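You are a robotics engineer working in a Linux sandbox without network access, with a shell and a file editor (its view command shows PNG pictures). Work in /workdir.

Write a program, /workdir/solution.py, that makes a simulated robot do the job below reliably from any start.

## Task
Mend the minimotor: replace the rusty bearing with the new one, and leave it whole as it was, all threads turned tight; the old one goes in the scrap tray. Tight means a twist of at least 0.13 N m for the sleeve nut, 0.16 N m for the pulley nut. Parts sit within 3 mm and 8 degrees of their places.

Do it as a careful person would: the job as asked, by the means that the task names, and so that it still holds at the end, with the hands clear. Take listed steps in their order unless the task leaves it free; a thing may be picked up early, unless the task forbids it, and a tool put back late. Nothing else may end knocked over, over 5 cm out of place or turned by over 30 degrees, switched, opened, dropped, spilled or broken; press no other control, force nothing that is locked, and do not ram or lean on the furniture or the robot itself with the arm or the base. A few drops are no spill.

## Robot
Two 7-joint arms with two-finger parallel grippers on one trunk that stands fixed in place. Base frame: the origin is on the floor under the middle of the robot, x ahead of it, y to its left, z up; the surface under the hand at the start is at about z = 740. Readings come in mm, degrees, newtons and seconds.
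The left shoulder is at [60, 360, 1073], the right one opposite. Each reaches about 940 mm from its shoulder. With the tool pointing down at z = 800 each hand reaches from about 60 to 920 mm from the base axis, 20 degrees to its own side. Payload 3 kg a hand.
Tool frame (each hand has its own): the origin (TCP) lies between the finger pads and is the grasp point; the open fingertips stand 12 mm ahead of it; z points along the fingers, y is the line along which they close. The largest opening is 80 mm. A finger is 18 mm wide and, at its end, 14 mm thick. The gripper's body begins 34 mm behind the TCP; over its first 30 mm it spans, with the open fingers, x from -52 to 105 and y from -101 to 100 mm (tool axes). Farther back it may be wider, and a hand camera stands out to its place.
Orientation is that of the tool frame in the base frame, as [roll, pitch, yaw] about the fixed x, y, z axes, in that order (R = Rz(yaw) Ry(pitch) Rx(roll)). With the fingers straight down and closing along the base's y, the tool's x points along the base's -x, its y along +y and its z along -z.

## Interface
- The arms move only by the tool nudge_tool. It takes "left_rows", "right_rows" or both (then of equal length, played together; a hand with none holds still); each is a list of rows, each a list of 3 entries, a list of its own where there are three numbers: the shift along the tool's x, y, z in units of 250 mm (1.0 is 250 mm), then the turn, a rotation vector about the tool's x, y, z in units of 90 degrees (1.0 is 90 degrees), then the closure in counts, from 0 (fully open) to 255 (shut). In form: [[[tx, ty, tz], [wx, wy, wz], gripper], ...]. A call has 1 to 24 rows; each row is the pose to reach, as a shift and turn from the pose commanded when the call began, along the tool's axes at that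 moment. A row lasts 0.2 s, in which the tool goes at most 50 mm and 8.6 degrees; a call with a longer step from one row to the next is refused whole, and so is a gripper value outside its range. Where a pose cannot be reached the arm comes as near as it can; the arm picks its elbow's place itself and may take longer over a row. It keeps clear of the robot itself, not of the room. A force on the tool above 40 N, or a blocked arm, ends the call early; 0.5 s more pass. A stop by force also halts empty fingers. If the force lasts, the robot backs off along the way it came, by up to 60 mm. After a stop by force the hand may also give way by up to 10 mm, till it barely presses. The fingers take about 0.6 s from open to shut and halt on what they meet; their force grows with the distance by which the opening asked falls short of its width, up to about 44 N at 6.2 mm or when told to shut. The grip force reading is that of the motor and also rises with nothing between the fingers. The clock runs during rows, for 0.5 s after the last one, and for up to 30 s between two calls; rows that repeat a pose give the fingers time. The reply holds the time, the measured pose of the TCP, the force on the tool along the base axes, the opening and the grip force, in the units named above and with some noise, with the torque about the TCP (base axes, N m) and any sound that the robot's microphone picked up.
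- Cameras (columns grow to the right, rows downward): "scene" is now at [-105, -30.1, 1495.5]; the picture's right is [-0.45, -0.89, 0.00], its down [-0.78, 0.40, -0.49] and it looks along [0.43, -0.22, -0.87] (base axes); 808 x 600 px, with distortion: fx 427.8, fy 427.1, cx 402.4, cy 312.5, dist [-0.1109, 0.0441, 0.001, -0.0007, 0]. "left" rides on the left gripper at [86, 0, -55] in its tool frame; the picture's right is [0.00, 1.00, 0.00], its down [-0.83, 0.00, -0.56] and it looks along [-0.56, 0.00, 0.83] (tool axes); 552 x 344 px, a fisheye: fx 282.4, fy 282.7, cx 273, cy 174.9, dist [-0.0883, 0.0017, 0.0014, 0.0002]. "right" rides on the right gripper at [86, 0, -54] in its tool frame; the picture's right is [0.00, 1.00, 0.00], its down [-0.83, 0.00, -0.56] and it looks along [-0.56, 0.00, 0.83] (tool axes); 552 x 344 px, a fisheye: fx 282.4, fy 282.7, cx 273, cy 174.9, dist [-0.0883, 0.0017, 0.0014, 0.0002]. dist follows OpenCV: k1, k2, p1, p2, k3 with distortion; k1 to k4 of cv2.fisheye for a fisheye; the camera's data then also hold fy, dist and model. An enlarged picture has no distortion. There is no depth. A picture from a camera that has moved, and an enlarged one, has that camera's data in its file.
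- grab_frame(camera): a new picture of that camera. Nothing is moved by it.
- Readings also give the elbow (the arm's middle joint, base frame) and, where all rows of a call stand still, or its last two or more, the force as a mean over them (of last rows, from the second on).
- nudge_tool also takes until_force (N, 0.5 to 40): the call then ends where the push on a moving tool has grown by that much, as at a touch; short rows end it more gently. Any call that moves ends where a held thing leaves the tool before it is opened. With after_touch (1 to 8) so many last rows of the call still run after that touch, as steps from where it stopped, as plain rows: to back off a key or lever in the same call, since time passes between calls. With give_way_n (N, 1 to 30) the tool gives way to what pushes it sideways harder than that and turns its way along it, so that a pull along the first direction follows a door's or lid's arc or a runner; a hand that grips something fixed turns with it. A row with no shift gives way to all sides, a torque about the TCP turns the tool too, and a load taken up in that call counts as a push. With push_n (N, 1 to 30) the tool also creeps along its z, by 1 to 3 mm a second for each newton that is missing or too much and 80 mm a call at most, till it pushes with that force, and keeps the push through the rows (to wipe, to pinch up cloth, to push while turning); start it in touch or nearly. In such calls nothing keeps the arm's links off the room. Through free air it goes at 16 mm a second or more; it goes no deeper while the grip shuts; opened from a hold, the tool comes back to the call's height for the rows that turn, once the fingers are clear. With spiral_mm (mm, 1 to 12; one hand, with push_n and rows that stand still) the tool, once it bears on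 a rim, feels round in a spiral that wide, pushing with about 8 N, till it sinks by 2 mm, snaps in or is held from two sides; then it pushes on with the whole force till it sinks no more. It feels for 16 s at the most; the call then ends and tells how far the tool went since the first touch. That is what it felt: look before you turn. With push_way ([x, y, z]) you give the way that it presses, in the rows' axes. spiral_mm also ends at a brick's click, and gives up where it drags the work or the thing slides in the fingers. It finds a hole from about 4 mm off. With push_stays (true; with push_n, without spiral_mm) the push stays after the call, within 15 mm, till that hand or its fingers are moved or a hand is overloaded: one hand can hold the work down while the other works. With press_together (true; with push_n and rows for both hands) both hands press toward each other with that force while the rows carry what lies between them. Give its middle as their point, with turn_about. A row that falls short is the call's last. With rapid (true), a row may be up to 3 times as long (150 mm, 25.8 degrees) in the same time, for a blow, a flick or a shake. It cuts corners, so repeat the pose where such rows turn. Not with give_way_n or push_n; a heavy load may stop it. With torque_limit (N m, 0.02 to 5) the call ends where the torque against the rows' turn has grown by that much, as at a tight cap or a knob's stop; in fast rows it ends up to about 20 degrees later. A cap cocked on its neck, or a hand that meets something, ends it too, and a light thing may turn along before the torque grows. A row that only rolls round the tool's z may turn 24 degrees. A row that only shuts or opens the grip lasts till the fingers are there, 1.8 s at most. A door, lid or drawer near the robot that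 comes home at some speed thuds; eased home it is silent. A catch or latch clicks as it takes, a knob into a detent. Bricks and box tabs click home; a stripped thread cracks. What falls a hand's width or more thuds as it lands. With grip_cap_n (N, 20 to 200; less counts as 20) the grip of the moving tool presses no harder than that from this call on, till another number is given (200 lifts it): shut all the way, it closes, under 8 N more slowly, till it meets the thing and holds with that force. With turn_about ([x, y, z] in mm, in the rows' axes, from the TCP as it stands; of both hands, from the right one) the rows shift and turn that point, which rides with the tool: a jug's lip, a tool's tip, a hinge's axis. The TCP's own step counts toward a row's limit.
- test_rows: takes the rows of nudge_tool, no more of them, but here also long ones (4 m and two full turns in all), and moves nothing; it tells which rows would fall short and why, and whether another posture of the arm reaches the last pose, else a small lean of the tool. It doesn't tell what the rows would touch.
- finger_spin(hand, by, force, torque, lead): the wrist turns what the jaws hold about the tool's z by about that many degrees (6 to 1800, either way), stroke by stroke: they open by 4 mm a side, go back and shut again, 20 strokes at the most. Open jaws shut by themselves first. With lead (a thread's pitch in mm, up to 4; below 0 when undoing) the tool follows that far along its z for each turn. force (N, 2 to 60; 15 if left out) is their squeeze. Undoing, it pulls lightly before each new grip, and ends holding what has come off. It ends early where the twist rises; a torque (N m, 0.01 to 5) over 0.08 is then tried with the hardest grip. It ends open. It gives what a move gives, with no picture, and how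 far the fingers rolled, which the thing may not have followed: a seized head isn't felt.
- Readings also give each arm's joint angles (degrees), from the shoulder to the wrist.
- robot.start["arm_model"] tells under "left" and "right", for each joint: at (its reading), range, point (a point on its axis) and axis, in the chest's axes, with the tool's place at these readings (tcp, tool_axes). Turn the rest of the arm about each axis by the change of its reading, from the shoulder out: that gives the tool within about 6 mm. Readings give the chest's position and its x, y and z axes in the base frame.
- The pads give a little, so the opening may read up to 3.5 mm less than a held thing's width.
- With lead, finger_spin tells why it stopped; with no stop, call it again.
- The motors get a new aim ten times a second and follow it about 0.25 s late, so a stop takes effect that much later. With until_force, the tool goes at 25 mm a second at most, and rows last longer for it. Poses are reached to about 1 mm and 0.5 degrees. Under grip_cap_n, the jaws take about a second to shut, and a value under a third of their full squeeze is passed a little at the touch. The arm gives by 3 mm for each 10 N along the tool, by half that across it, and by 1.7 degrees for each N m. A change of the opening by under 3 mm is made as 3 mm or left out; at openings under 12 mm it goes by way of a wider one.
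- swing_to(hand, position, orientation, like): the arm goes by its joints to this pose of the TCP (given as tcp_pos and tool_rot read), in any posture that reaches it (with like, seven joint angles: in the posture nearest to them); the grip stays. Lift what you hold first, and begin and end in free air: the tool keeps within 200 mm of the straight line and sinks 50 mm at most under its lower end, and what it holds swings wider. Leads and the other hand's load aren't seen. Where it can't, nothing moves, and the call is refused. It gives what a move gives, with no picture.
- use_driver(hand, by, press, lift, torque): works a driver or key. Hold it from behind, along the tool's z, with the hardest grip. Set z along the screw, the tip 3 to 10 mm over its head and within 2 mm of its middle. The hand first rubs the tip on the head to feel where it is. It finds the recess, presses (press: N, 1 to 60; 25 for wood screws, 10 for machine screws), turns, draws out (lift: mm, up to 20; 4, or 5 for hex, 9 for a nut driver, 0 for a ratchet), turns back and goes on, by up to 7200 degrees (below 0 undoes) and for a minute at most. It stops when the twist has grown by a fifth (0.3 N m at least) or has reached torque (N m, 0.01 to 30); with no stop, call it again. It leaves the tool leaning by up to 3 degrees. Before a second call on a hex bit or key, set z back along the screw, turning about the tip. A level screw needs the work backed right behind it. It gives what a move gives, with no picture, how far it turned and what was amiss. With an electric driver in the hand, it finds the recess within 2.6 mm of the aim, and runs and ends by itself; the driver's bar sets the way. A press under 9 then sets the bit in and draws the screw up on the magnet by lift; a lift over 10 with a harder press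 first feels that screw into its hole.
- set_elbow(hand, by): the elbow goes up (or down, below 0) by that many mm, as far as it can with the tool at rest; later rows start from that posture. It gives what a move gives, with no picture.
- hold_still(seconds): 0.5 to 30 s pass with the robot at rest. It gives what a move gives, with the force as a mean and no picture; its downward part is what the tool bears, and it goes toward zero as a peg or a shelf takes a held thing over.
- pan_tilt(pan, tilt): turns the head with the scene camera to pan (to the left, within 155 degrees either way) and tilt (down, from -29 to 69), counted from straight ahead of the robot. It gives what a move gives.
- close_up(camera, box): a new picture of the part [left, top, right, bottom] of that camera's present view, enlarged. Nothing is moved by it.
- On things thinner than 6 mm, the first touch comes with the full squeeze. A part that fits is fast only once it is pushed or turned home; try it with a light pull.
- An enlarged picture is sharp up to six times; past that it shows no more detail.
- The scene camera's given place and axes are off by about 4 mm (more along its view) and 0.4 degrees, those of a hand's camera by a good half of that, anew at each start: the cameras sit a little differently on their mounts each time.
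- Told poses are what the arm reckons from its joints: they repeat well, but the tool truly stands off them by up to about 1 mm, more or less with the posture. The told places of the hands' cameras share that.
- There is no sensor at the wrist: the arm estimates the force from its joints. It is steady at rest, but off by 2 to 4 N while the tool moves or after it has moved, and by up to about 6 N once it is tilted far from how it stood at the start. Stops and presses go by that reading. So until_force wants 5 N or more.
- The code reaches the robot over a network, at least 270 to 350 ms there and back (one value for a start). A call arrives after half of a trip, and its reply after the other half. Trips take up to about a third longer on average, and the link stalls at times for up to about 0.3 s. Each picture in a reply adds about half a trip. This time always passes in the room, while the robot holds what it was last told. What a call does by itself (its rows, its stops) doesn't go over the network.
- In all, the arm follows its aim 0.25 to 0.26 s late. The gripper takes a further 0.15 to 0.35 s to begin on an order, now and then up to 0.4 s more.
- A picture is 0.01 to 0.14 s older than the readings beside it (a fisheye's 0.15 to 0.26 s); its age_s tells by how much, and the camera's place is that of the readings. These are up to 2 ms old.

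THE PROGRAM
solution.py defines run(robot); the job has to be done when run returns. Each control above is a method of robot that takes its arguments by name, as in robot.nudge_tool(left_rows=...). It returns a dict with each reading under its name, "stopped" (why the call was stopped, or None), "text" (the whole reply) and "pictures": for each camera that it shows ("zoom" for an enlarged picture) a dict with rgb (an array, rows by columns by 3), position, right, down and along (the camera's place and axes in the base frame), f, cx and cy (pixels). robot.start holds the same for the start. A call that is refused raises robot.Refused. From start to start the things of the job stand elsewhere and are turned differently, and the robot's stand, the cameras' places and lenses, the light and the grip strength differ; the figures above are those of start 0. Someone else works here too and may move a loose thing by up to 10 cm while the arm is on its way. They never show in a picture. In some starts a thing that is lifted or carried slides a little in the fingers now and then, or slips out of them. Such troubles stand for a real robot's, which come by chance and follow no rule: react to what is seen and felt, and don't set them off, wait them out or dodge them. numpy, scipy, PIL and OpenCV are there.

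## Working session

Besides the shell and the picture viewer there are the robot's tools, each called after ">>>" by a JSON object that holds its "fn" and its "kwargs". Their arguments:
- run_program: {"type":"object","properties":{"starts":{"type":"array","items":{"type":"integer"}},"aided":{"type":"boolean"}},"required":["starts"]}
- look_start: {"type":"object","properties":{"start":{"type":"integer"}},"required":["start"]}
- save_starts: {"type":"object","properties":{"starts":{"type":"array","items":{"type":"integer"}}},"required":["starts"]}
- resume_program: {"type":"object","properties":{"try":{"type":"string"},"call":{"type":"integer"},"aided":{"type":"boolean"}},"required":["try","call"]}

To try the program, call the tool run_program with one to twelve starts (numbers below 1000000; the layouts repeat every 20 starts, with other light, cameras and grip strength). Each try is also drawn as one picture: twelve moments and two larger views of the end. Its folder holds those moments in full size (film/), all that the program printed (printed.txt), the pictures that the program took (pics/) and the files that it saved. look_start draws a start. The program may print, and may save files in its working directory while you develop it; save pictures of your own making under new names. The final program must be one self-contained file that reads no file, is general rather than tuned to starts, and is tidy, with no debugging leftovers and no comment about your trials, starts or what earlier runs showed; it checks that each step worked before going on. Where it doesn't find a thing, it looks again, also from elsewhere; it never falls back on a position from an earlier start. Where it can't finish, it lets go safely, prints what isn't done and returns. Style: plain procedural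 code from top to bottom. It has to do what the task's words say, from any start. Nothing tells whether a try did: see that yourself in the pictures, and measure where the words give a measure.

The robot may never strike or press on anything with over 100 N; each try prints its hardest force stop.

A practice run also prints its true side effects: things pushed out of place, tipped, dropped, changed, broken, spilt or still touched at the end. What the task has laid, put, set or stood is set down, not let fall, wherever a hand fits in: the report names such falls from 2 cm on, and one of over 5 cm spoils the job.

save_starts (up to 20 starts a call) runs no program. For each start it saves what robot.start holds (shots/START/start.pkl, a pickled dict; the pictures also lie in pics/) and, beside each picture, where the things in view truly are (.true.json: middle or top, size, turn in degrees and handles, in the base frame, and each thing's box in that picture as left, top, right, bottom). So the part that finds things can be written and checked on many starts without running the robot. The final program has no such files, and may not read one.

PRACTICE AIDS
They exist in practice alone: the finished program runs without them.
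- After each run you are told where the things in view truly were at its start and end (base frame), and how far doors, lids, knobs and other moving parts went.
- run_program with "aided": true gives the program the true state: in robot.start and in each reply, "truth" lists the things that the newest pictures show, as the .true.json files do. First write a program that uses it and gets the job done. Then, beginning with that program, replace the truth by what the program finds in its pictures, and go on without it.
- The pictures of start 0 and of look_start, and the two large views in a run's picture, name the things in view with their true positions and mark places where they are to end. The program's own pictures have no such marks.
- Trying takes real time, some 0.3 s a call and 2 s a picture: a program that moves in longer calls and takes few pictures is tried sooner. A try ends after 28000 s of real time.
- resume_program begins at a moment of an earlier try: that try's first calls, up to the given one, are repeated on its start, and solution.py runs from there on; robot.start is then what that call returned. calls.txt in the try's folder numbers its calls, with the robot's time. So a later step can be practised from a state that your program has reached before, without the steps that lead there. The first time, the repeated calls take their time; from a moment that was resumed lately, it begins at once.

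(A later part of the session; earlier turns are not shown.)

```bash
cd /workdir; sed -n 520,1079p dev/main.py
```

```text
        change = np.zeros(len(values))
        for scale in (reach / 2, reach / 4, 0.7, 0.5, 0.5):
            trust = weights / (1 + ((miss + slopes @ change) / scale) ** 2) / 4
            change = -np.linalg.solve(slopes.T @ (slopes * trust[:, None]) + np.diag(firmness),
                                      slopes.T @ (trust * miss) + firmness * (values - expected))
        values = values + change
    return values, np.mean((np.abs(miss + slopes @ change) < 0.8) & (weights > 0))


def best_places(picture, edges, guesses, shifts, count, gap, blur=2.0):
    """The shifted guesses at which the edges lie best on the picture's, so far apart at least."""
    shifts, few = shifts.reshape(-1, 3), edges[::len(edges) // 150 + 1]
    scores = np.array([edge_scores(picture, placed(few, guess), shifts, blur) for guess in guesses])
    places = []
    while len(places) < count and scores.max() > 0:
        i, k = np.unravel_index(scores.argmax(), scores.shape)
        places.append(shifted(guesses[i], shifts[k]))
        scores[:, np.linalg.norm(shifts - shifts[k], axis=1) < gap] = 0
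    return places or guesses[:1]


def match(picture, edges, guesses, shifts, spread):
    """Search round guessed poses and refine the best; returns the pose and the share of edges met."""
    return max((adjust(lambda pose: [(picture, placed(edges, pose))], place, place, spread)
                for place in best_places(picture, edges, guesses, shifts, 3, 1.2)), key=lambda fit: fit[1])


def spun(pose, turns):
    return [pose + [0, 0, 0, turn, 0, 0] for turn in turns]


def with_mark(picture, part, pose):
    """The pose turned as the pulley's white mark shows, if it does; at no turn the mark faces the robot."""
    if "marked" not in part:
        return pose
    angles = np.arange(-180, 180, 0.5)
    a, r = np.radians(angles), np.arange(17, 26)[:, None]
    ring = np.stack([-r * np.cos(a), -r * np.sin(a), 14 + 0 * r * a], -1)
    points = ring @ thing_axes(pose * [1, 1, 1, 0, 1, 1]).T + pose[:3]
    light = sample(picture["rgb"], project(picture, points)).mean(2).min(0)
    near = [np.roll(light, k) for k in range(-20, 21)]
    stands_out = np.mean(near[14:27], 0) - np.maximum(near[0], near[-1])
    if stands_out.max() < 25:
        return pose
    off = wrapped(angles - angles[stands_out.argmax()])
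    turn = angles[stands_out.argmax()] + off[(np.abs(off) < 10) & (stands_out > stands_out.max() / 2)].mean()
    return np.r_[pose[:3], turn, pose[4:]]


# ---------------------------------------------------------------- finding things

LEVEL = (5, 5, 0.3, 0.01, 0.01, 0.01)     # how far a pose may stray: a round thing at a known height
KEYED = (5, 5, 0.3, 5, 0.01, 0.01)        # the same with a turn that shows
FEW_EDGES = 0.28                          # with a smaller share of its edges met, a thing counts as not seen


def survey(robot):
    """The board and the tray, roughly, from the head's camera."""
    for pan, tilt in ((5, 50), (-20, 50), (30, 50), (5, 62), (5, 35)):
        robot.pan_tilt(pan=pan, tilt=tilt)
        picture = as_picture(robot.grab_frame(camera="scene")["pictures"]["scene"])
        board, fit = find_oblong(picture, paint(picture, 24, 64, 40), BOARD_SIZE,
                                 upright(500, 0, BOARD_TOP), 800, range(-44, 45, 2))
        if fit > 0.4:
            tray = find_tray(picture, board, 500)
            if tray is not None:
                return spot(board, BOARD_TO_MOTOR, 0), tray
    raise Trouble("the board with the motor and the tray isn't in sight")


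def find_tray(picture, near, reach):
    tray, fit = find_oblong(picture, paint(picture, -16, 14, 110), TRAY_SIZE,
                            at_height(near, BOARD_TOP + 0.7 * TRAY_RIM), reach, range(-90, 90, 5))
    return at_height(tray, BOARD_TOP) if fit > 0.35 else None


def calibrate(robot, hand, rough):
    """Look at the whole motor from all sides: that gives its pose and how the camera sits."""
    edges = np.concatenate([vent_rims(112), rim(13.8, 181.5), rim(9.8, 144, 0, STUD_RADIUS),
                            rim(9.8, 144, 0, -STUD_RADIUS)])
    pictures, seen = [], []
    for aside, height, wrist in ((0, 290, 20), (0, 230, 85), (0, 230, 20), (0, 230, -45), (0, 230, -110),
                                 (0, 230, -175), (70, 240, -100), (-70, 240, -60), (0, 290, -60)):
        yaw = azimuth(hand, rough) + hand["side"] * wrist
        travel(robot, hand, np.r_[rough[:3] + turned(yaw) @ [0, aside, height], yaw, 0])
        picture = look(robot, hand, raised(rough, 140), 80 if seen else 110)
        shifts = np.array([grid(8 if seen else 30, 0.7) + [0, 0, z] for z in (-3, 0, 3)])
        pose, met = match(picture, edges, spun(rough, (0,) if seen else (-3, 0, 3)), shifts, (5, 5, 5, 5, 0.01, 0.01))
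        if met > FEW_EDGES:
            pictures.append(picture)
            seen.append(project(picture, placed(edges, pose)[::8, 0]))
            rough = at_height(pose, BOARD_TOP) if len(seen) == 1 else rough
    if len(seen) < 5:
        raise Trouble(f"the {hand['name']} camera doesn't make out the motor")

    def views(values):
        return [(corrected(p, values[:6]), placed(edges, values[6:])) for p in pictures]

    def misses(values):
        off = [(project(p, e[::8, 0]) - pixels).ravel() / 3 for (p, e), pixels in zip(views(values), seen)]
        return np.concatenate(off + [(values - expected) / spread])

    expected, spread = np.r_[np.zeros(6), rough], np.array([3, 3, 3, 0.3, 0.3, 0.3, 50, 50, 0.3, 10, 0.01, 0.01])
    values, met = adjust(views, least_squares(misses, expected).x, expected, spread)
    if met < FEW_EDGES:
        raise Trouble(f"the {hand['name']} camera's views of the motor don't agree")
    hand["lens"], hand["motor"] = values[:6], values[6:]


def on_motor(job, part):
    return apart(part["at"], job["board"]) < 50


def look_at(robot, hand, part, pose, margin=10):
    radius, height = np.max(part["shape"], 0)
    return look(robot, hand, pose[:3] + thing_axes(pose)[:, 2] * height / 2, np.hypot(radius, height / 2) + margin)


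def is_blue(picture, pose):
    ring = placed(rim(14.4, 12), pose)[None, :, 0]
    return np.mean(sample(paint(picture, 195, 255, 80), project(picture, ring)) > 0.5) > 0.4


def sight(robot, hand, part, guess, rises=(0,)):
    """The pose of a part that stands near a guessed pose, or so much higher; None if it isn't there."""
    picture = look_at(robot, hand, part, guess, 10 + max(rises))
    shifts = np.array([grid(6 if len(rises) == 1 else 2, 0.4) + [0, 0, rise] for rise in rises])
    pose, met = match(picture, outline(picture, dict(part, holes=[]), guess), [guess], shifts, LEVEL)
    if "holes" in part:
        pose, met = match(picture, outline(picture, part, pose), spun(pose, range(-90, 90, 2)), grid(1, 0.5), KEYED)
    if met < FEW_EDGES or (part["shape"] is BEARING and is_blue(picture, pose) != ("blue" in part)):
        return None
    return with_mark(picture, part, pose)


def measure_grip(robot, hand, part):
    """See how the held part sits in the fingers: as it was taken, or slid or tipped since."""
    spread = (5, 5, 5, 3 if "holes" in part else 0.01, 2, 2)
    for _ in range(3):
        guess = held_pose(hand)
        picture = look_at(robot, hand, part, guess, 14)
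        edges = outline(picture, part, guess)
        pose, met = match(picture, edges, [guess], grid(2, 0.2, *picture["axes"].T[:2]), spread)
        if met < 0.5:
            x, y, z = hand["axes"].T
            tipped = [thing_pose(hand["tcp"] + about(y, a) @ (guess[:3] - hand["tcp"]), about(y, a) @ thing_axes(guess))
                      for a in range(-20, 21, 5)]
            shifts = np.array([grid(9, 0.6, x, z) + aside * y for aside in (-1, -0.5, 0, 0.5, 1)])
            slid, slid_met = match(picture, edges, tipped, shifts, spread)
            if slid_met > met + 0.05:
                pose, met = slid, slid_met
        if met > FEW_EDGES:
            note_grip(hand, with_mark(picture, part, pose))
            return
        play(robot, hand, still(hand, 2))
    raise Trouble(f"the {part['name']} isn't to be made out in the fingers")


def search(robot, job, part):
    """Look down from several places for a part that isn't where it was thought to be."""
    hand, board = job[part["hand"]], job["board"]
    places = [spot(board, 0, y * hand["side"]) for y in (170, 260, 80, -80)]
    if part["at"] is not None:
        places.insert(0, part["at"])
        found = sight(robot, hand, part, part["at"], np.arange(-10, 30, 0.5))
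        if found is not None:
            return found
    for place in places:
        travel(robot, hand, np.r_[place[0] + 20, place[1], TRAVEL, 0, 34])
        picture = look_wide(robot, hand)
        guess = at_height(upright(*place[:4]), BOARD_TOP)
        shifts = grid(200, 1.5)
        shifts[..., 2] = ground(job, guess[:3] + shifts) - BOARD_TOP
        edges = outline(picture, dict(part, holes=[]), guess)
        for candidate in best_places(picture, edges, [guess], shifts, 4, 15, 1.2):
            found = sight(robot, hand, part, candidate)
            if found is not None:
                return found
    raise Trouble(f"the {part['name']} isn't to be found")


def sight_motor(robot, hand, shield_on):
    """Measure the motor's pose anew, for it has a little play between its blocks."""
    if shield_on:
        edges = vent_rims(112)
    else:
        studs = [rim(r, z, 0, s * STUD_RADIUS) for s in (1, -1) for r, z in ((1.5, STUD_TOP), (2.5, STUD_TOP - 1))]
        edges = np.concatenate(studs + [rim(r, 120) for r in (12.2, 16.6, 20)])
    picture = look(robot, hand, raised(hand["motor"], 115), 65)
    pose, met = match(picture, edges, spun(hand["motor"], range(-6, 7)), grid(3, 0.3), (5, 5, 0.05, 5, 0.01, 0.01))
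    if met > FEW_EDGES:
        hand["motor"] = pose
    return met > FEW_EDGES


def sight_pin(robot, hand, size, guess, reach):
    picture = look(robot, hand, raised(guess, size[1] / 2), 20)
    pose, met = match(picture, outline(picture, pin(*size), guess), [guess], grid(reach, 0.3), LEVEL)
    return at_height(pose, guess[2]) if met > FEW_EDGES else guess


# ---------------------------------------------------------------- taking and putting

def grip_poses(job, part, at, leans):
    """The hand's poses for gripping a part that stands there, the best first."""
    keyed = "holes" in part or "marked" in part
    yaw = part["yaw"] + (at if keyed else job[part["hand"]]["motor"])[3]
    return [np.r_[raised(at, part["hold"])[:3], y, lean] for lean in leans for y in yaws_near(yaw)]


def grip_pose(robot, job, part):
    """The usual grip if there is room for it, else a leaning one."""
    if on_motor(job, part):
        return grip_poses(job, part, part["at"], [part["lean"]])[0]
    for leans in ([part["lean"]], [0, -18, 25, LEAN]):
        pose = clear_pose(robot, job, part, grip_poses(job, part, part["at"], leans))
        if pose is not None:
            return pose
    raise Trouble(f"there is no room for the hand at the {part['name']}")


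def go_over(robot, job, part):
    """Bring the open hand over a part, looking for it as need be; returns the pose for gripping it."""
    hand = job[part["hand"]]
    set_jaws(robot, hand, part["opening"])
    for _ in range(4):
        if part["at"] is None:
            part["at"] = search(robot, job, part)
        pose = grip_pose(robot, job, part)
        travel(robot, hand, raised(pose, 35))
        found = sight(robot, hand, part, part["at"])
        if found is not None:
            pose[:2], part["at"] = found[:2], at_height(found, part["at"][2])
            return pose
        part["at"] = search(robot, job, part)
    raise Trouble(f"the {part['name']} isn't where it is seen from afar")


def lower_onto(robot, hand, pose):
    """Bring the open fingers down round a part; tells whether they got there."""
    move(robot, hand, raised(pose, 20), 10)
    slide(robot, hand, pose, 4, until_force=8)
    return hand["tcp"][2] < pose[2] + 1.5


def shut_on(robot, hand, part):
    set_jaws(robot, hand, 0)
    if not grips(hand, part):
        raise Dropped(f"the fingers missed the {part['name']}")
    hand["holds"] = part
    note_grip(hand, np.r_[hand["tcp"][:2], part["at"][2:]])


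def take(robot, job, part):
    """Grip a part, unscrewing it if it is on its thread, and lift it clear."""
    hand = job[part["hand"]]
    pose = go_over(robot, job, part)
    if not lower_onto(robot, hand, pose):
        raise Dropped(f"the fingers met something at the {part['name']}")
    if "pitch" in part and on_motor(job, part):
        unscrew(robot, job, part)
    else:
        shut_on(robot, hand, part)
        if slide(robot, hand, raised(pose_of(hand), 6), 2, until_force=30):
            raise Trouble(f"the {part['name']} is stuck")
    clear = BOARD_TOP + part["mouth"] if on_motor(job, part) else part["at"][2] + 12
    if slide(robot, hand, raised(pose_of(hand), max(2, clear + 2 - held_pose(hand)[2])), 5, until_force=15):
        raise Trouble(f"the {part['name']} jams on its way up")


def seat(robot, hand, place, mouth, yaw):
    """Lower the held part onto its peg, stud or shaft, feeling round where it catches; tells if it is down."""
    move(robot, hand, pose_for(hand, at_height(place, mouth + 4), yaw), 10)
    slide(robot, hand, pose_for(hand, raised(place, -4), yaw), 2, until_force=6)
    for _ in range(2):
        if held_pose(hand)[2] > place[2] + 2.2:
            play(robot, hand, still(hand, 3), push_n=8, spiral_mm=3, push_way=(-hand["axes"][2]).tolist())
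    return held_pose(hand)[2] <= place[2] + 2.2


def put(robot, job, part, place, mouth, refine, yaw=None):
    """Bring the held part over a place, measure it and the place, and lower it till it sits."""
    hand = job[part["hand"]]
    for _ in range(4):
        travel(robot, hand, pose_for(hand, at_height(place, mouth + 16), yaw))
        part["at"] = place
        measure_grip(robot, hand, part)
        place = refine(place)
        if seat(robot, hand, place, mouth, yaw):
            part["at"] = at_height(upright(*held_pose(hand)[:4]), place[2])
            return
        slide(robot, hand, raised(pose_of(hand), mouth + 5 - held_pose(hand)[2]), 5, until_force=15)
    raise Trouble(f"the {part['name']} doesn't go into its place")


def let_go(robot, hand, part):
    set_jaws(robot, hand, part["opening"])
    move(robot, hand, raised(pose_of(hand), 35), 12)


def check_place(robot, job, part):
    """See that a part stands where it was put."""
    found = sight(robot, job[part["hand"]], part, part["at"])
    if found is None or (on_motor(job, part) and apart(found, part["at"]) > 2.5):
        raise Dropped(f"the {part['name']} doesn't stand where it was put")
    part["at"] = at_height(found, part["at"][2])


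def handle(robot, job, part, deliver):
    """Take a part and deliver it; if it gets away, find it and begin again."""
    hand = job[part["hand"]]
    for _ in range(6):
        try:
            take(robot, job, part)
            if deliver is fit and abs(pose_of(hand)[4] - part["lean"]) > 5:
                park(robot, job, part)
                continue
            deliver(robot, job, part)
            return
        except Dropped as trouble:
            print(f"{trouble}; trying again")
            set_jaws(robot, hand, part["opening"])
            move(robot, hand, at_height(pose_of(hand), max(TRAVEL, hand["tcp"][2])), 15)
    raise Trouble(f"the {part['name']} got away again and again")


# ---------------------------------------------------------------- threads

def roll(robot, hand, moves, pitch=0.0, step=24, **options):
    """Turn the wrist by (angle, opening) moves; above 0 undoes, and shut jaws follow the pitch."""
    rows, angle, rise, jaws = [], 0.0, 0.0, hand["opening"]
    for by, opening in moves:
        count = int(np.ceil(abs(by) / step))
        for change in [0] * (opening != jaws) + [by / max(count, 1)] * count:
            angle += change
            rise += change * pitch / 360 * (opening == 0)
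            rows.append((np.array([0, 0, -rise]), np.array([0, 0, -angle]), opening))
        jaws = opening
    return play(robot, hand, rows, **options)["stopped"]


def strokes(robot, hand, part, count, way):
    """So many strokes, each with a turn back of the open hand; way 1 undoes, -1 does up."""
    stroke = [(way * part["stroke"], 0), (-way * part["stroke"], part["opening"])]
    in_a_call = 24 // (part["stroke"] // 12 + 2)
    for done in range(0, count, in_a_call):
        if roll(robot, hand, stroke * min(in_a_call, count - done), part["pitch"]):
            raise Trouble(f"the hand was stopped while turning the {part['name']}")


def strokes_for(part, length):
    return int(length / part["pitch"] * 360 / part["stroke"])


def unscrew(robot, job, part):
    """Turn a nut off its thread; ends holding it, a little lifted."""
    hand = job[part["hand"]]
    top = hand["motor"][2] + part["home"][2] + part["thread"]
    count = strokes_for(part, max(0, top - part["at"][2])) + 1
    if part["at"][2] < top - 0.5:
        roll(robot, hand, [(-part["stroke"], part["opening"])])
        strokes(robot, hand, part, count, 1)
        roll(robot, hand, [(part["stroke"], part["opening"])])
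    part["at"] = at_height(part["at"], top)
    for _ in range(8):
        pose = np.r_[part["at"][:2], top + part["hold"], pose_of(hand)[3], 0]
        move(robot, hand, pose, 3)
        shut_on(robot, hand, part)
        if not slide(robot, hand, raised(pose, 7), 1.5, until_force=6):
            return
        set_jaws(robot, hand, part["opening"])
        move(robot, hand, pose, 3)
        roll(robot, hand, [(-part["stroke"], part["opening"])])
        strokes(robot, hand, part, 360 // part["stroke"] + 1, 1)
        roll(robot, hand, [(part["stroke"], part["opening"])])
    raise Trouble(f"the {part['name']} doesn't come off its thread")


def screw_on(robot, job, part):
    """Run a nut that is held on its thread's start down, and turn it till the twist has risen."""
    hand = job[part["hand"]]
    hand["holds"] = None
    start, foot = pose_of(hand), hand["motor"][2] + part["home"][2]
    strokes(robot, hand, part, 1, -1)
    move(robot, hand, np.r_[part["at"][:2], part["at"][2] + part["hold"] - 0.5, start[3], 0], 3)
    strokes(robot, hand, part, strokes_for(part, part["thread"]) - 2, -1)
    part["at"] = at_height(part["at"], foot)
    pose = np.r_[part["at"][:2], foot + part["hold"], start[3], 0]
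    for _ in range(8):
        move(robot, hand, pose, 3)
        set_jaws(robot, hand, 0)
        tight = roll(robot, hand, [(25 - part["stroke"], 0)], part["pitch"], 10, torque_limit=0.2)
        if tight:
            roll(robot, hand, [(-25, 0)], 0, 5)
        roll(robot, hand, [(start[3] - pose_of(hand)[3], part["opening"])])
        if tight:
            return
    raise Trouble(f"the {part['name']} doesn't get tight")


# ---------------------------------------------------------------- where parts go

def free_spot(robot, job, part):
    """A place on the board where the held part can be set down and then taken with the usual grip."""
    hand = job[part["hand"]]
    for y in (200, 250, 150, 300):
        for x in (-100, -50, 0, 50, 100):
            place = spot(job["board"], x, y * hand["side"])
            if np.abs(seen_from(job["tray"], place[:3])[:2]).max() < 100:
                continue
            pose = clear_pose(robot, job, part, [pose_for(hand, place, yaw) for yaw in yaws_near(pose_of(hand)[3])])
            if pose is not None and clear_pose(robot, job, part, grip_poses(job, part, place, [part["lean"]])) is not None:
                return place
    raise Trouble(f"there is no free place for the {part['name']}")


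def park(robot, job, part):
    """Stand a part at its place on the board."""
    hand, peg = job[part["hand"]], part.get("peg")
    place = spot(job["board"], *part["park"]) if "park" in part else free_spot(robot, job, part)
    yaw = pose_for(hand, place)[3] if "holes" in part or "marked" in part else pose_of(hand)[3]
    pose = clear_pose(robot, job, part, [pose_for(hand, place, y) for y in yaws_near(yaw)])
    if pose is None:
        raise Trouble(f"there is no room to set the {part['name']} down")
    put(robot, job, part, place, place[2] + (peg[1] if peg else 0),
        lambda guess: sight_pin(robot, hand, peg, guess, 4) if peg else guess, pose[3])
    let_go(robot, hand, part)
    check_place(robot, job, part)


def scrap(robot, job, part):
    """Set the rusty bearing down in the tray, a little tipped so that the hand misses the rim."""
    hand, tip = job[part["hand"]], -14
    for _ in range(5):
        tray = job["tray"]
        place = spot(tray, 0, 0, TRAY_FLOOR + 20 * np.sin(np.radians(-tip)))
        pose = clear_pose(robot, job, part, [pose_for(hand, place, yaw, tip) for yaw in yaws_near(part["yaw"])])
        if pose is None:
            raise Trouble("there is no room for the hand at the tray")
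        travel(robot, hand, raised(pose, 45))
        seen = find_tray(look_wide(robot, hand), tray, 220)
        job["tray"] = survey(robot)[1] if seen is None else seen
        if seen is not None and apart(seen, tray) < 8:
            break
    else:
        raise Trouble("the tray isn't to be made out")
    part["at"] = spot(tray, 0, 0, TRAY_FLOOR)
    measure_grip(robot, hand, part)
    pose = pose_for(hand, place, pose[3], tip)
    move(robot, hand, raised(pose, 10), 10)
    slide(robot, hand, raised(pose, -5), 2, until_force=6)
    if held_pose(hand)[2] > place[2] + 4:
        raise Trouble("the hand met something over the tray")
    let_go(robot, hand, part)
    check_place(robot, job, part)


def press_home(robot, hand):
    """Push the bearing along the shaft till it snaps in; the arm gives by 0.3 mm for each newton."""
    start, height = pose_of(hand), hand["tcp"][2]
    for depth in (9, 10.5, 12):
        way = [raised(start, -d) for d in np.r_[np.linspace(0, depth, 9), [depth] * 4, np.linspace(depth, 0.5, 5)]]
        reply = play(robot, hand, rows_for(hand, way))
        if "snap" in reply["text"] or "click" in reply["text"]:
            return
    raise Trouble("the new bearing doesn't snap home")


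def fit(robot, job, part):
    """Put a part back in its place on the motor, and make it fast if it is a nut or the bearing."""
    hand, (x, y, z) = job[part["hand"]], part["home"]
    z += part.get("thread", 0)
    on_stud, shield_on = y != 0, z > 110

    def refine(guess):
        if shield_on:
            sight_motor(robot, hand, True)
        place = spot(hand["motor"], x, y, z)
        if on_stud:
            return at_height(sight_pin(robot, hand, (2.5, 16), spot(hand["motor"], x, y, 112), 1.5), place[2])
        return place

    keyed = "holes" in part or "marked" in part
    yaw = None if keyed else part["yaw"] + hand["motor"][3]
    place = spot(hand["motor"], x, y, z)
    travel(robot, hand, pose_for(hand, at_height(place, place[2] - z + (STUD_TOP if on_stud else SHAFT_TOP) + 16), yaw))
    measure_grip(robot, hand, part)
    put(robot, job, part, refine(place), hand["motor"][2] + part["mouth"], lambda guess: guess, yaw)
    if "pitch" in part:
        screw_on(robot, job, part)
    if "blue" in part:
        press_home(robot, hand)
    let_go(robot, hand, part)
    check_place(robot, job, part)


# ---------------------------------------------------------------- the job

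def get_ready(robot, job):
    job["board"], job["tray"] = survey(robot)
    stand_by(robot, job, job["left"])
    calibrate(robot, job["right"], job["board"])
    stand_by(robot, job, job["right"])
    calibrate(robot, job["left"], at_height(job["right"]["motor"], BOARD_TOP))
    job["board"] = job["left"]["motor"].copy()
    for part in job["parts"].values():
        part["at"] = None if "blue" in part else spot(job[part["hand"]]["motor"], *part["home"])


def look_inside(robot, job, name):
    """Change hands and measure the open motor from above."""
    hand = job[name]
    stand_by(robot, job, job["left" if name == "right" else "right"])
    travel(robot, hand, np.r_[hand["motor"][:2], TRAVEL - 20, 60 * hand["side"], LEAN])
    if not sight_motor(robot, hand, False):
        raise Trouble("the bearing and the studs aren't to be made out")


def plan(robot, job):
    """The job as (what, how) steps."""
    parts = job["parts"]
    outer = [part for part in parts.values() if "park" in part]
    steps = [("find the motor", lambda: get_ready(robot, job))]
    steps += [(f"take off the {p['name']}", lambda p=p: handle(robot, job, p, park)) for p in outer]
    steps += [("look at the rusty bearing", lambda: look_inside(robot, job, "right")),
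              ("scrap the rusty bearing", lambda: handle(robot, job, parts["rusty bearing"], scrap)),
              ("press on the new bearing", lambda: handle(robot, job, parts["new bearing"], fit)),
              ("look at the new bearing", lambda: look_inside(robot, job, "left"))]
    steps += [(f"put back the {p['name']}", lambda p=p: handle(robot, job, p, fit)) for p in reversed(outer)]
    return steps


def withdraw(robot, job):
    """Lower whatever is still held till it rests, let go, and take the hands away."""
    for hand in (job["left"], job["right"]):
        try:
            if hand["holds"]:
                part, hand["holds"] = hand["holds"], None
                slide(robot, hand, raised(pose_of(hand), BOARD_TOP - held_pose(hand)[2]), 4, until_force=6)
                set_jaws(robot, hand, part["opening"])
            elif hand["opening"] == 0:
                set_jaws(robot, hand, min(80, hand["width"] + 10))
            if "board" in job:
                stand_by(robot, job, hand)
        except (Trouble, robot.Refused) as trouble:
            print(f"The {hand['name']} hand stays where it is: {trouble}")


def run(robot):
    job = dict(parts=make_parts(), left=make_hand(robot, "left", 1), right=make_hand(robot, "right", -1))
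    steps = plan(robot, job)
    for done, (what, step) in enumerate(steps):
        try:
            step()
        except (Trouble, robot.Refused) as trouble:
            print(f"Stopped: {trouble}. Not done: {', '.join(what for what, _ in steps[done:])}.")
            break
    else:
        print("The minimotor has its new bearing and is whole again.")
    withdraw(robot, job)
```

```bash
cd /workdir; cat dev/hooks.py; cat dev/build.py; cat dev/lg.py
```

```text
# ================================================================ DEV HOOKS
import sys as _sys, pickle as _pickle, base64 as _b64, time as _time, traceback as _tb, re as _re, os as _os
np.set_printoptions(precision=2, suppress=True, linewidth=220)
_D = dict(n=0, clock=0.0, pic=0, depth=0, truth=None)
_logf = open("log.txt", "w")


def _log(*a):
    print(f"{_D['n']:4d} {_D['clock']:6.1f} " + "  " * _D["depth"] + " ".join(str(x) for x in a), file=_logf, flush=True)


class _Robot:
    def __init__(self, robot):
        self._r = robot
        self.start, self.Refused = robot.start, robot.Refused

    def __getattr__(self, name):
        f = getattr(self._r, name)

        def call(**k):
            _D["n"] += 1
            try:
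                r = f(**k)
            except self._r.Refused as e:
                _log("REFUSED", name, e)
                raise
            _D["clock"] = r.get("clock", _D["clock"]) or _D["clock"]
            if r.get("truth"):
                _D["truth"] = r["truth"]
            if name == "nudge_tool":
                h = "left" if "left_rows" in k else "right"
                opts = {a: (np.round(b, 2).tolist() if a == "push_way" else b) for a, b in k.items() if "rows" not in a}
                heard = _re.findall(r"heard[^\n]*", r["text"])
                _log(f". {h[0]} {len(k[h + '_rows'])}r", opts or "", r[h + "_tcp_pos"], r[h + "_tool_rot"], "F", r[h + "_ft_force"],
                     "M", r[h + "_moment"], "w", r[h + "_width"], "g", r[h + "_grip_force"], "j7", r[h + "_joint angles"][6], "J", np.round(r[h + "_joint angles"]).astype(int).tolist(), "E", np.round(r[h + "_elbow"]).astype(int).tolist(),
                     ("STOP " + str(r["stopped"])[:200]) if r["stopped"] else "", heard or "")
                if "spiral_mm" in k or "short" in r["text"]:
                    _log("   text:", " | ".join(l for l in r["text"].split("\n") if not _re.match(r"(left|right|chest|clock|head)[_ :]", l))[:500])
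            elif name == "test_rows":
                _log(". test", r["text"][:160].replace("\n", " "))
            return r
        return call


def _short(x):
    if isinstance(x, dict):
        return x.get("name", "")
    if isinstance(x, np.ndarray):
        return str(x) if x.size < 13 else ""
    if isinstance(x, (list, tuple)):
        return "(" + ",".join(_short(y) for y in x) + ")" if len(x) < 4 else ""
    if isinstance(x, float):
        return f"{x:.2f}"
    if isinstance(x, (int, str, bool)) or x is None:
        return str(x)
    return ""


def _trace(name):
    if name not in globals():
        return
    f = globals()[name]

    def g(*a, **k):
        _log(">", name, *[s for s in map(_short, a) if s])
        _D["depth"] += 1
        try:
            r = f(*a, **k)
        except Exception as e:
            _D["depth"] -= 1
            _log("!", name, type(e).__name__, e)
            raise
        _D["depth"] -= 1
        if r is not None:
            _log("<", name, _short(r))
        return r
    globals()[name] = g


for _n in ("survey calibrate sight measure_grip search sight_motor sight_pin go_over take seat put check_place handle unscrew "
           "screw_on park scrap press_home fit clear_pose look_inside withdraw find_tray recover tighten").split():
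    _trace(_n)

_match0 = match


def match(picture, edges, guesses, *a, **k):
    t = _time.process_time()
    pose, met = _match0(picture, edges, guesses, *a, **k)
    guess = guesses[len(guesses) // 2]
    _D["pic"] += 1
    who = _sys._getframe(1).f_code.co_name
    part = _sys._getframe(1).f_locals.get("part", {}).get("name")
    im = np.ascontiguousarray(picture["rgb"][..., ::-1]).copy()
    for u, v in project(picture, placed(edges, pose)[:, 0]):
        if abs(u) < 5000 and abs(v) < 5000:
            cv2.circle(im, (int(u * 16), int(v * 16)), 16, (0, 255, 0), -1, cv2.LINE_AA, 4)
    cv2.putText(im, f"{who} {met:.2f}", (5, im.shape[0] - 8), 0, 0.7, (0, 255, 255), 2)
    cv2.imwrite(f"m{_D['pic']:03d}.jpg", im)
    keep = {a: b for a, b in picture.items() if a not in ("layers", "rgb")}
    keep["png"] = cv2.imencode(".jpg", picture["rgb"][..., ::-1], [cv2.IMWRITE_JPEG_QUALITY, 97])[1]
    _pickle.dump(dict(picture=keep, edges=edges, guess=guess, pose=pose, met=met, who=who, part=part), open(f"m{_D['pic']:03d}.pkl", "wb"))
    _log(f"match m{_D['pic']:03d} {who} met {met:.2f} pose", pose, "off", pose - guess, f"cpu {_time.process_time() - t:.1f}")
    if _D["truth"]:
        near = [x for x in _D["truth"] if "centre" in x and np.linalg.norm(np.array(x["centre"][:2]) - pose[:2]) < 10]
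        _log("   truth", [(x["name"], x["centre"], x.get("yaw")) for x in near if "board" not in x["name"]])
    return pose, met


_find0 = find_oblong


def find_oblong(*a):
    r = _find0(*a)
    _log("oblong", _short(r))
    return r


_plan0 = plan


def plan(robot, job):
    first = 0
    if _RESUME:
        first, state, _D["n"] = _pickle.loads(_b64.b64decode(_RESUME))
        for name in ("left", "right"):
            state[name]["mount"]["rgb"] = np.zeros(state[name]["mount"]["rgb"], np.uint8)
            job[name].update(state[name])
        for name, at in state["at"].items():
            job["parts"][name].update(at)
        job.update(state["rest"])

    def wrap(i, what, step):
        def g():
            if _STOP is not None and i >= _STOP:
                raise SystemExit
            state = {n: dict(job[n], mount=dict(job[n]["mount"], rgb=job[n]["mount"]["rgb"].shape)) for n in ("left", "right")}
            fresh = make_parts()
            state["at"] = {n: {k: v for k, v in p.items() if k == "at" or k not in fresh[n]} for n, p in job["parts"].items()}
            state["rest"] = {k: v for k, v in job.items() if k not in ("left", "right", "parts")}
            _pickle.dump((i, state, _D["n"]), open(f"state{i:02d}.pkl", "wb"))
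            _log("=====", i, what)
            step()
            if i == 0:
                _log("lens", job["left"]["lens"], job["right"]["lens"], "motor", job["left"]["motor"], job["right"]["motor"])
        return what, g
    return [wrap(i, w, s) for i, (w, s) in enumerate(_plan0(robot, job))][first:]


_run0, _print0 = run, print


def print(*a, **k):
    if "file" not in k:
        _log("PRINT", *a)
        a = [str(x)[:110] for x in a]
    _print0(*a, **k)


_hand0 = make_hand


def run(robot):
    r = _Robot(robot)
    if _RESUME:
        state = _pickle.loads(_b64.b64decode(_RESUME))[1]
        globals()["make_hand"] = lambda robot, name, side: {}
    try:
        _run0(r)
    except SystemExit:
        _log("dev stop")
    except Exception:
        _log(_tb.format_exc())
        _print0(_tb.format_exc()[-800:])
    _log("END")
    _print0("calls", _D["n"], "clock", _D["clock"])
# usage: build.py [RUN STEP] [stop=N] | final
import sys,base64,pickle
a=[x for x in sys.argv[1:] if '=' not in x]; kw=dict(x.split('=') for x in sys.argv[1:] if '=' in x)
src=open('/workdir/dev/main.py').read()
if a==['final']:
    open('/workdir/solution.py','w').write(src); sys.exit()
res=None
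if a:
    raw=open(f'/workdir/runs/{a[0]}/state{int(a[1]):02d}.pkl','rb').read(); res=base64.b64encode(raw).decode()
    print('resume at call',pickle.loads(raw)[2])
extra=open(kw['extra']).read() if 'extra' in kw else ''
open('/workdir/solution.py','w').write(src+f"\n_RESUME={res!r}\n_STOP={kw.get('stop')}\n"+open('/workdir/dev/hooks.py').read()+extra)
# usage: lg.py RUN [from_call [to_call]] [level]  level 0: steps/matches/stops, 1: + calls, 2: all
import sys,re
a=sys.argv[1:]; run=a[0]; lo=int(a[1]) if len(a)>1 else 0; hi=int(a[2]) if len(a)>2 else 99999; lv=int(a[3]) if len(a)>3 else 0
for l in open(f'/workdir/runs/{run}/log.txt'):
    m=re.match(r'\s*(\d+)\s+([\d.]+) (.*)',l)
    if not m: print(l.rstrip()); continue
    n,t,s=int(m[1]),m[2],m[3].strip()
    if not lo<=n<=hi: continue
    if s.startswith('truth') and lv<2: continue
    if 'calibrate met' in s and lv<2: continue
    if s[0] in '<>' and (lv<1 or s[0]=='<' or re.match(r'> (sight|measure|seat|go_over|clear|handle|check)',s)) and lv<2: continue
    if s.startswith('. ') and lv<1 and 'STOP' not in s and 'heard' not in s: continue
    if s.startswith('. test every'): continue
    s=re.sub(r'stopped in row (\d+) \(\w+ hand\): ',r'r\1 ',s)
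    s=s.replace('the force on the tool changed by as much as was asked','touch')
    s=re.sub(r'; the commanded pose.*','',s)
    if lv<2:
        s=re.sub(r" j7 [-\d.]+( J \[[^]]*\] E \[[^]]*\])?",'',s); s=re.sub(r"M \[[^,]*,[^,]*, ",'M [',s); s=s.replace("'until_force'",'uf').replace(', ',' ')
        s=re.sub(r', .push_way[^}]*','',s); s=re.sub(r' cpu [\d.]+','',s); s=s.replace('match ','')
    s=re.sub(r'\s+',' ',s).replace('[ ','[').replace(' ]',']')
    print(n,t,s[:260])
```

```bash
cd /workdir; python3 dev/build.py && python3 -c "import ast;ast.parse(open('solution.py').read())"
```

```text
(no output)
```

>>> {"fn": "run_program", "kwargs": {"starts": [0,1,4,11,13,14], "aided": true}}

```text
start 0: the program ran to its end; ended at 1045 s after 450 calls; force stops 0; side effects: none; picture: runs/024_start0/film.png
truly, at the start (base frame, mm): end shield middle [455.0, -5.0, 871.0], turned -90.0 degrees; drive pulley middle [455.0, -5.0, 911.0], turned -90.0 degrees; new bearing middle [338.0, -190.0, 763.0], turned 171.0 degrees; sleeve nut middle [455.0, 40.0, 885.0], turned -90.0 degrees; sleeve nut middle [455.0, -50.0, 885.0], turned -90.0 degrees; pulley nut middle [455.0, -5.0, 931.0], turned -90.0 degrees; rebuild scrap top [450.0, -260.0, 761.0], turned -90.0 degrees; minimotor leaflet middle [742.0, -201.0, 873.0], turned -96.0 degrees; minimotor body middle [467.0, -5.0, 846.0], turned -90.0 degrees; scrap tray middle [450.0, -260.0, 768.0], turned -90.0 degrees; bearing kit board middle [445.0, -5.0, 763.0], turned -90.0 degrees
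truly, at the end (base frame, mm): end shield middle [453.0, -4.0, 871.0], turned -90.0 degrees; drive pulley middle [454.0, -4.0, 911.0], turned -90.0 degrees; new bearing middle [454.0, -5.0, 871.0], turned 95.0 degrees; sleeve nut middle [454.0, 40.0, 885.0], turned 4.0 degrees; sleeve nut middle [454.0, -50.0, 885.0], turned 5.0 degrees; pulley nut middle [454.0, -5.0, 931.0], turned 135.0 degrees; rusty bearing middle [448.0, -260.0, 767.0], turned -91.0 degrees; rebuild scrap top [449.0, -260.0, 761.0], turned -90.0 degrees; scrap tray middle [449.0, -260.0, 768.0], turned -90.0 degrees; crumpled work shirt middle [679.0, 482.0, 786.0], its own corners (two of the hem, then the upper outer ends) [[636.0, 383.0, 742.0], [655.0, 415.0, 741.0], [719.0, 385.0, 771.0], [705.0, 386.0, 744.0]], the middle of its top edge [700.0, 540.0, 819.0], 13% lying open; minimotor leaflet middle [742.0, -201.0, 873.0], turned -96.0 degrees
The minimotor has its new bearing and is whole again.
calls 450 clock 1044.7

start 1: the program ran to its end; ended at 1025 s after 458 calls; force stops 0; side effects: none; picture: runs/024_start1/film.png
truly, at the start (base frame, mm): end shield middle [505.0, 45.0, 871.0], turned -90.0 degrees; drive pulley middle [505.0, 45.0, 911.0], turned -90.0 degrees; new bearing middle [430.0, -131.0, 763.0], turned 150.0 degrees; sleeve nut middle [505.0, 90.0, 885.0], turned -90.0 degrees; sleeve nut middle [505.0, 0.0, 885.0], turned -90.0 degrees; pulley nut middle [505.0, 45.0, 931.0], turned -90.0 degrees; rebuild scrap top [538.0, -117.0, 761.0], turned -175.0 degrees; scrap tray middle [538.0, -117.0, 768.0], turned -175.0 degrees; minimotor leaflet middle [799.0, -124.0, 873.0], turned -85.0 degrees; minimotor body middle [517.0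, 45.0, 846.0], turned -90.0 degrees
truly, at the end (base frame, mm): end shield middle [505.0, 43.0, 871.0], turned -89.0 degrees; shaft collar middle [505.0, 44.0, 893.0], turned -107.0 degrees; drive pulley middle [505.0, 43.0, 911.0], turned -89.0 degrees; sleeve nut middle [504.0, 89.0, 885.0], turned 8.0 degrees; sleeve nut middle [507.0, -1.0, 885.0], turned -9.0 degrees; pulley nut middle [505.0, 44.0, 931.0], turned 135.0 degrees; rusty bearing middle [535.0, -110.0, 767.0], turned -61.0 degrees; rebuild scrap top [538.0, -118.0, 761.0], turned -175.0 degrees; scrap tray middle [538.0, -118.0, 768.0], turned -175.0 degrees
The minimotor has its new bearing and is whole again.
calls 458 clock 1025.2

start 4: the program ran to its end; ended at 639 s after 289 calls; force stops 0; side effects: none; picture: runs/024_start4/film.png
truly, at the start (base frame, mm): end shield middle [455.0, 195.0, 871.0], turned -90.0 degrees; drive pulley middle [455.0, 195.0, 911.0], turned -90.0 degrees; new bearing middle [498.0, 68.0, 763.0], turned -71.0 degrees; sleeve nut middle [455.0, 240.0, 885.0], turned -90.0 degrees; sleeve nut middle [455.0, 150.0, 885.0], turned -90.0 degrees; pulley nut middle [455.0, 195.0, 931.0], turned -90.0 degrees; rebuild scrap top [450.0, -60.0, 761.0], turned -90.0 degrees
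truly, at the end (base frame, mm): end shield middle [485.0, 360.0, 773.0], turned -90.0 degrees; shaft collar middle [514.0, 475.0, 763.0], turned -103.0 degrees; drive pulley middle [434.0, 475.0, 769.0], turned -94.0 degrees; new bearing middle [454.0, 195.0, 872.0], turned -86.0 degrees; sleeve nut middle [363.0, 377.0, 773.0], turned 46.0 degrees; sleeve nut middle [363.0, 325.0, 773.0], turned 27.0 degrees; pulley nut middle [357.0, 436.0, 764.0], turned 155.0 degrees; rusty bearing middle [449.0, -58.0, 767.0], turned -90.0 degrees; rebuild scrap top [450.0, -60.0, 761.0], turned -90.0 degrees; scrap tray middle [450.0, -60.0, 768.0], turned -90.0 degrees; crumpled work shirt middle [679.0, 682.0, 786.0], its own corners (two of the hem, then the upper outer ends) [[636.0, 583.0, 742.0], [655.0, 615.0, 741.0], [719.0, 585.0, 771.0], [705.0, 586.0, 744.0]], the middle of its top edge [700.0, 740.0, 819.0], 13% lying open
the end shield slipped out; trying again
Stopped: the new bearing doesn't snap home. Not done: press on the new bearing, look at the new bearing, put b
calls 289 clock 639.2

start 11: the program ran to its end; ended at 1066 s after 471 calls; force stops 0; side effects: none; picture: runs/024_start11/film.png
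truly, at the start (base frame, mm): end shield middle [455.0, 95.0, 871.0], turned -90.0 degrees; drive pulley middle [455.0, 95.0, 911.0], turned -90.0 degrees; new bearing middle [490.0, -10.0, 763.0], turned -172.0 degrees; sleeve nut middle [455.0, 140.0, 885.0], turned -90.0 degrees; sleeve nut middle [455.0, 50.0, 885.0], turned -90.0 degrees; pulley nut middle [455.0, 95.0, 931.0], turned -90.0 degrees; rebuild scrap top [404.0, -118.0, 761.0], turned 121.0 degrees; minimotor leaflet middle [722.0, -2.0, 873.0], turned -90.0 degrees; minimotor body middle [467.0, 95.0, 846.0], turned -90.0 degrees
truly, at the end (base frame, mm): end shield middle [455.0, 97.0, 871.0], turned -89.0 degrees; drive pulley middle [455.0, 96.0, 911.0], turned -89.0 degrees; sleeve nut middle [455.0, 141.0, 885.0], turned 16.0 degrees; sleeve nut middle [455.0, 51.0, 885.0], turned -3.0 degrees; pulley nut middle [455.0, 96.0, 932.0], turned -52.0 degrees; rusty bearing middle [402.0, -116.0, 767.0], turned -91.0 degrees; rebuild scrap top [404.0, -117.0, 761.0], turned 121.0 degrees; scrap tray middle [404.0, -117.0, 768.0], turned 121.0 degrees; crumpled work shirt middle [678.0, 582.0, 786.0], its own corners (two of the hem, then the upper outer ends) [[636.0, 484.0, 742.0], [654.0, 515.0, 741.0], [718.0, 485.0, 771.0], [704.0, 486.0, 744.0]], the middle of its top edge [700.0, 640.0, 819.0], 13% lying open
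the left sleeve nut slipped out; trying again
the collar slipped out; trying again
The minimotor has its new bearing and is whole again.
calls 471 clock 1065.5

start 13: the program ran to its end; ended at 1124 s after 487 calls; force stops 0; side effects: none; picture: runs/024_start13/film.png
truly, at the start (base frame, mm): end shield middle [455.0, 195.0, 871.0], turned -90.0 degrees; drive pulley middle [455.0, 195.0, 911.0], turned -90.0 degrees; new bearing middle [528.0, 94.0, 763.0], turned -155.0 degrees; sleeve nut middle [455.0, 240.0, 885.0], turned -90.0 degrees; sleeve nut middle [455.0, 150.0, 885.0], turned -90.0 degrees; pulley nut middle [455.0, 195.0, 931.0], turned -90.0 degrees; rebuild scrap top [450.0, -60.0, 761.0], turned -90.0 degrees; minimotor body middle [467.0, 195.0, 846.0], turned -90.0 degrees; scrap tray middle [450.0, -60.0, 768.0], turned -90.0 degrees; minimotor leaflet middle [751.0, 8.0, 873.0], turned -97.0 degrees; bearing kit board middle [445.0, 195.0, 763.0], turned -90.0 degrees
truly, at the end (base frame, mm): end shield middle [456.0, 196.0, 871.0], turned -91.0 degrees; drive pulley middle [456.0, 195.0, 911.0], turned -90.0 degrees; new bearing middle [456.0, 195.0, 871.0], turned -67.0 degrees; sleeve nut middle [456.0, 240.0, 885.0], turned 62.0 degrees; sleeve nut middle [455.0, 150.0, 885.0], turned 7.0 degrees; pulley nut middle [456.0, 195.0, 931.0], turned 134.0 degrees; rusty bearing middle [457.0, -63.0, 767.0], turned -90.0 degrees; rebuild scrap top [451.0, -60.0, 761.0], turned -90.0 degrees; scrap tray middle [451.0, -60.0, 768.0], turned -90.0 degrees; crumpled work shirt middle [679.0, 682.0, 786.0], its own corners (two of the hem, then the upper outer ends) [[636.0, 583.0, 742.0], [655.0, 615.0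, 741.0], [719.0, 585.0, 771.0], [705.0, 586.0, 744.0]], the middle of its top edge [700.0, 740.0, 819.0], 13% lying open
the end shield slipped out; trying again
the end shield slipped out; trying again
The minimotor has its new bearing and is whole again.
calls 487 clock 1123.8

start 14: the program ran to its end; ended at 860 s after 393 calls; force stops 0; side effects: none; picture: runs/024_start14/film.png
truly, at the start (base frame, mm): end shield middle [455.0, 95.0, 871.0], turned -90.0 degrees; drive pulley middle [455.0, 95.0, 911.0], turned -90.0 degrees; new bearing middle [332.0, 28.0, 763.0], turned -90.0 degrees; sleeve nut middle [455.0, 140.0, 885.0], turned -90.0 degrees; sleeve nut middle [455.0, 50.0, 885.0], turned -90.0 degrees; pulley nut middle [455.0, 95.0, 931.0], turned -90.0 degrees; rebuild scrap top [370.0, -131.0, 761.0], turned 24.0 degrees; minimotor leaflet middle [735.0, -84.0, 873.0], turned -90.0 degrees
truly, at the end (base frame, mm): end shield middle [454.0, 94.0, 871.0], turned -90.0 degrees; shaft collar middle [515.0, 375.0, 763.0], turned -90.0 degrees; drive pulley middle [434.0, 375.0, 769.0], turned -90.0 degrees; sleeve nut middle [454.0, 50.0, 885.0], turned 104.0 degrees; sleeve nut middle [407.0, 22.0, 766.0], turned -28.0 degrees; pulley nut middle [356.0, 336.0, 764.0], turned 136.0 degrees; rusty bearing middle [369.0, -124.0, 767.0], turned -48.0 degrees; rebuild scrap top [370.0, -131.0, 761.0], turned 24.0 degrees; scrap tray middle [370.0, -131.0, 768.0], turned 24.0 degrees; crumpled work shirt middle [678.0, 582.0, 786.0], its own corners (two of the hem, then the upper outer ends) [[636.0, 484.0, 742.0], [654.0, 515.0, 741.0], [718.0, 485.0, 771.0], [704.0, 486.0, 744.0]], the middle of its top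 edge [700.0, 640.0, 819.0], 13% lying open; minimotor leaflet middle [735.0, -84.0, 873.0], turned -90.0 degrees
the right sleeve nut slipped out; trying again
Stopped: the left sleeve nut isn't where it is seen from afar. Not done: put back the left sleeve nut, put bac
calls 393 clock 859.9
```

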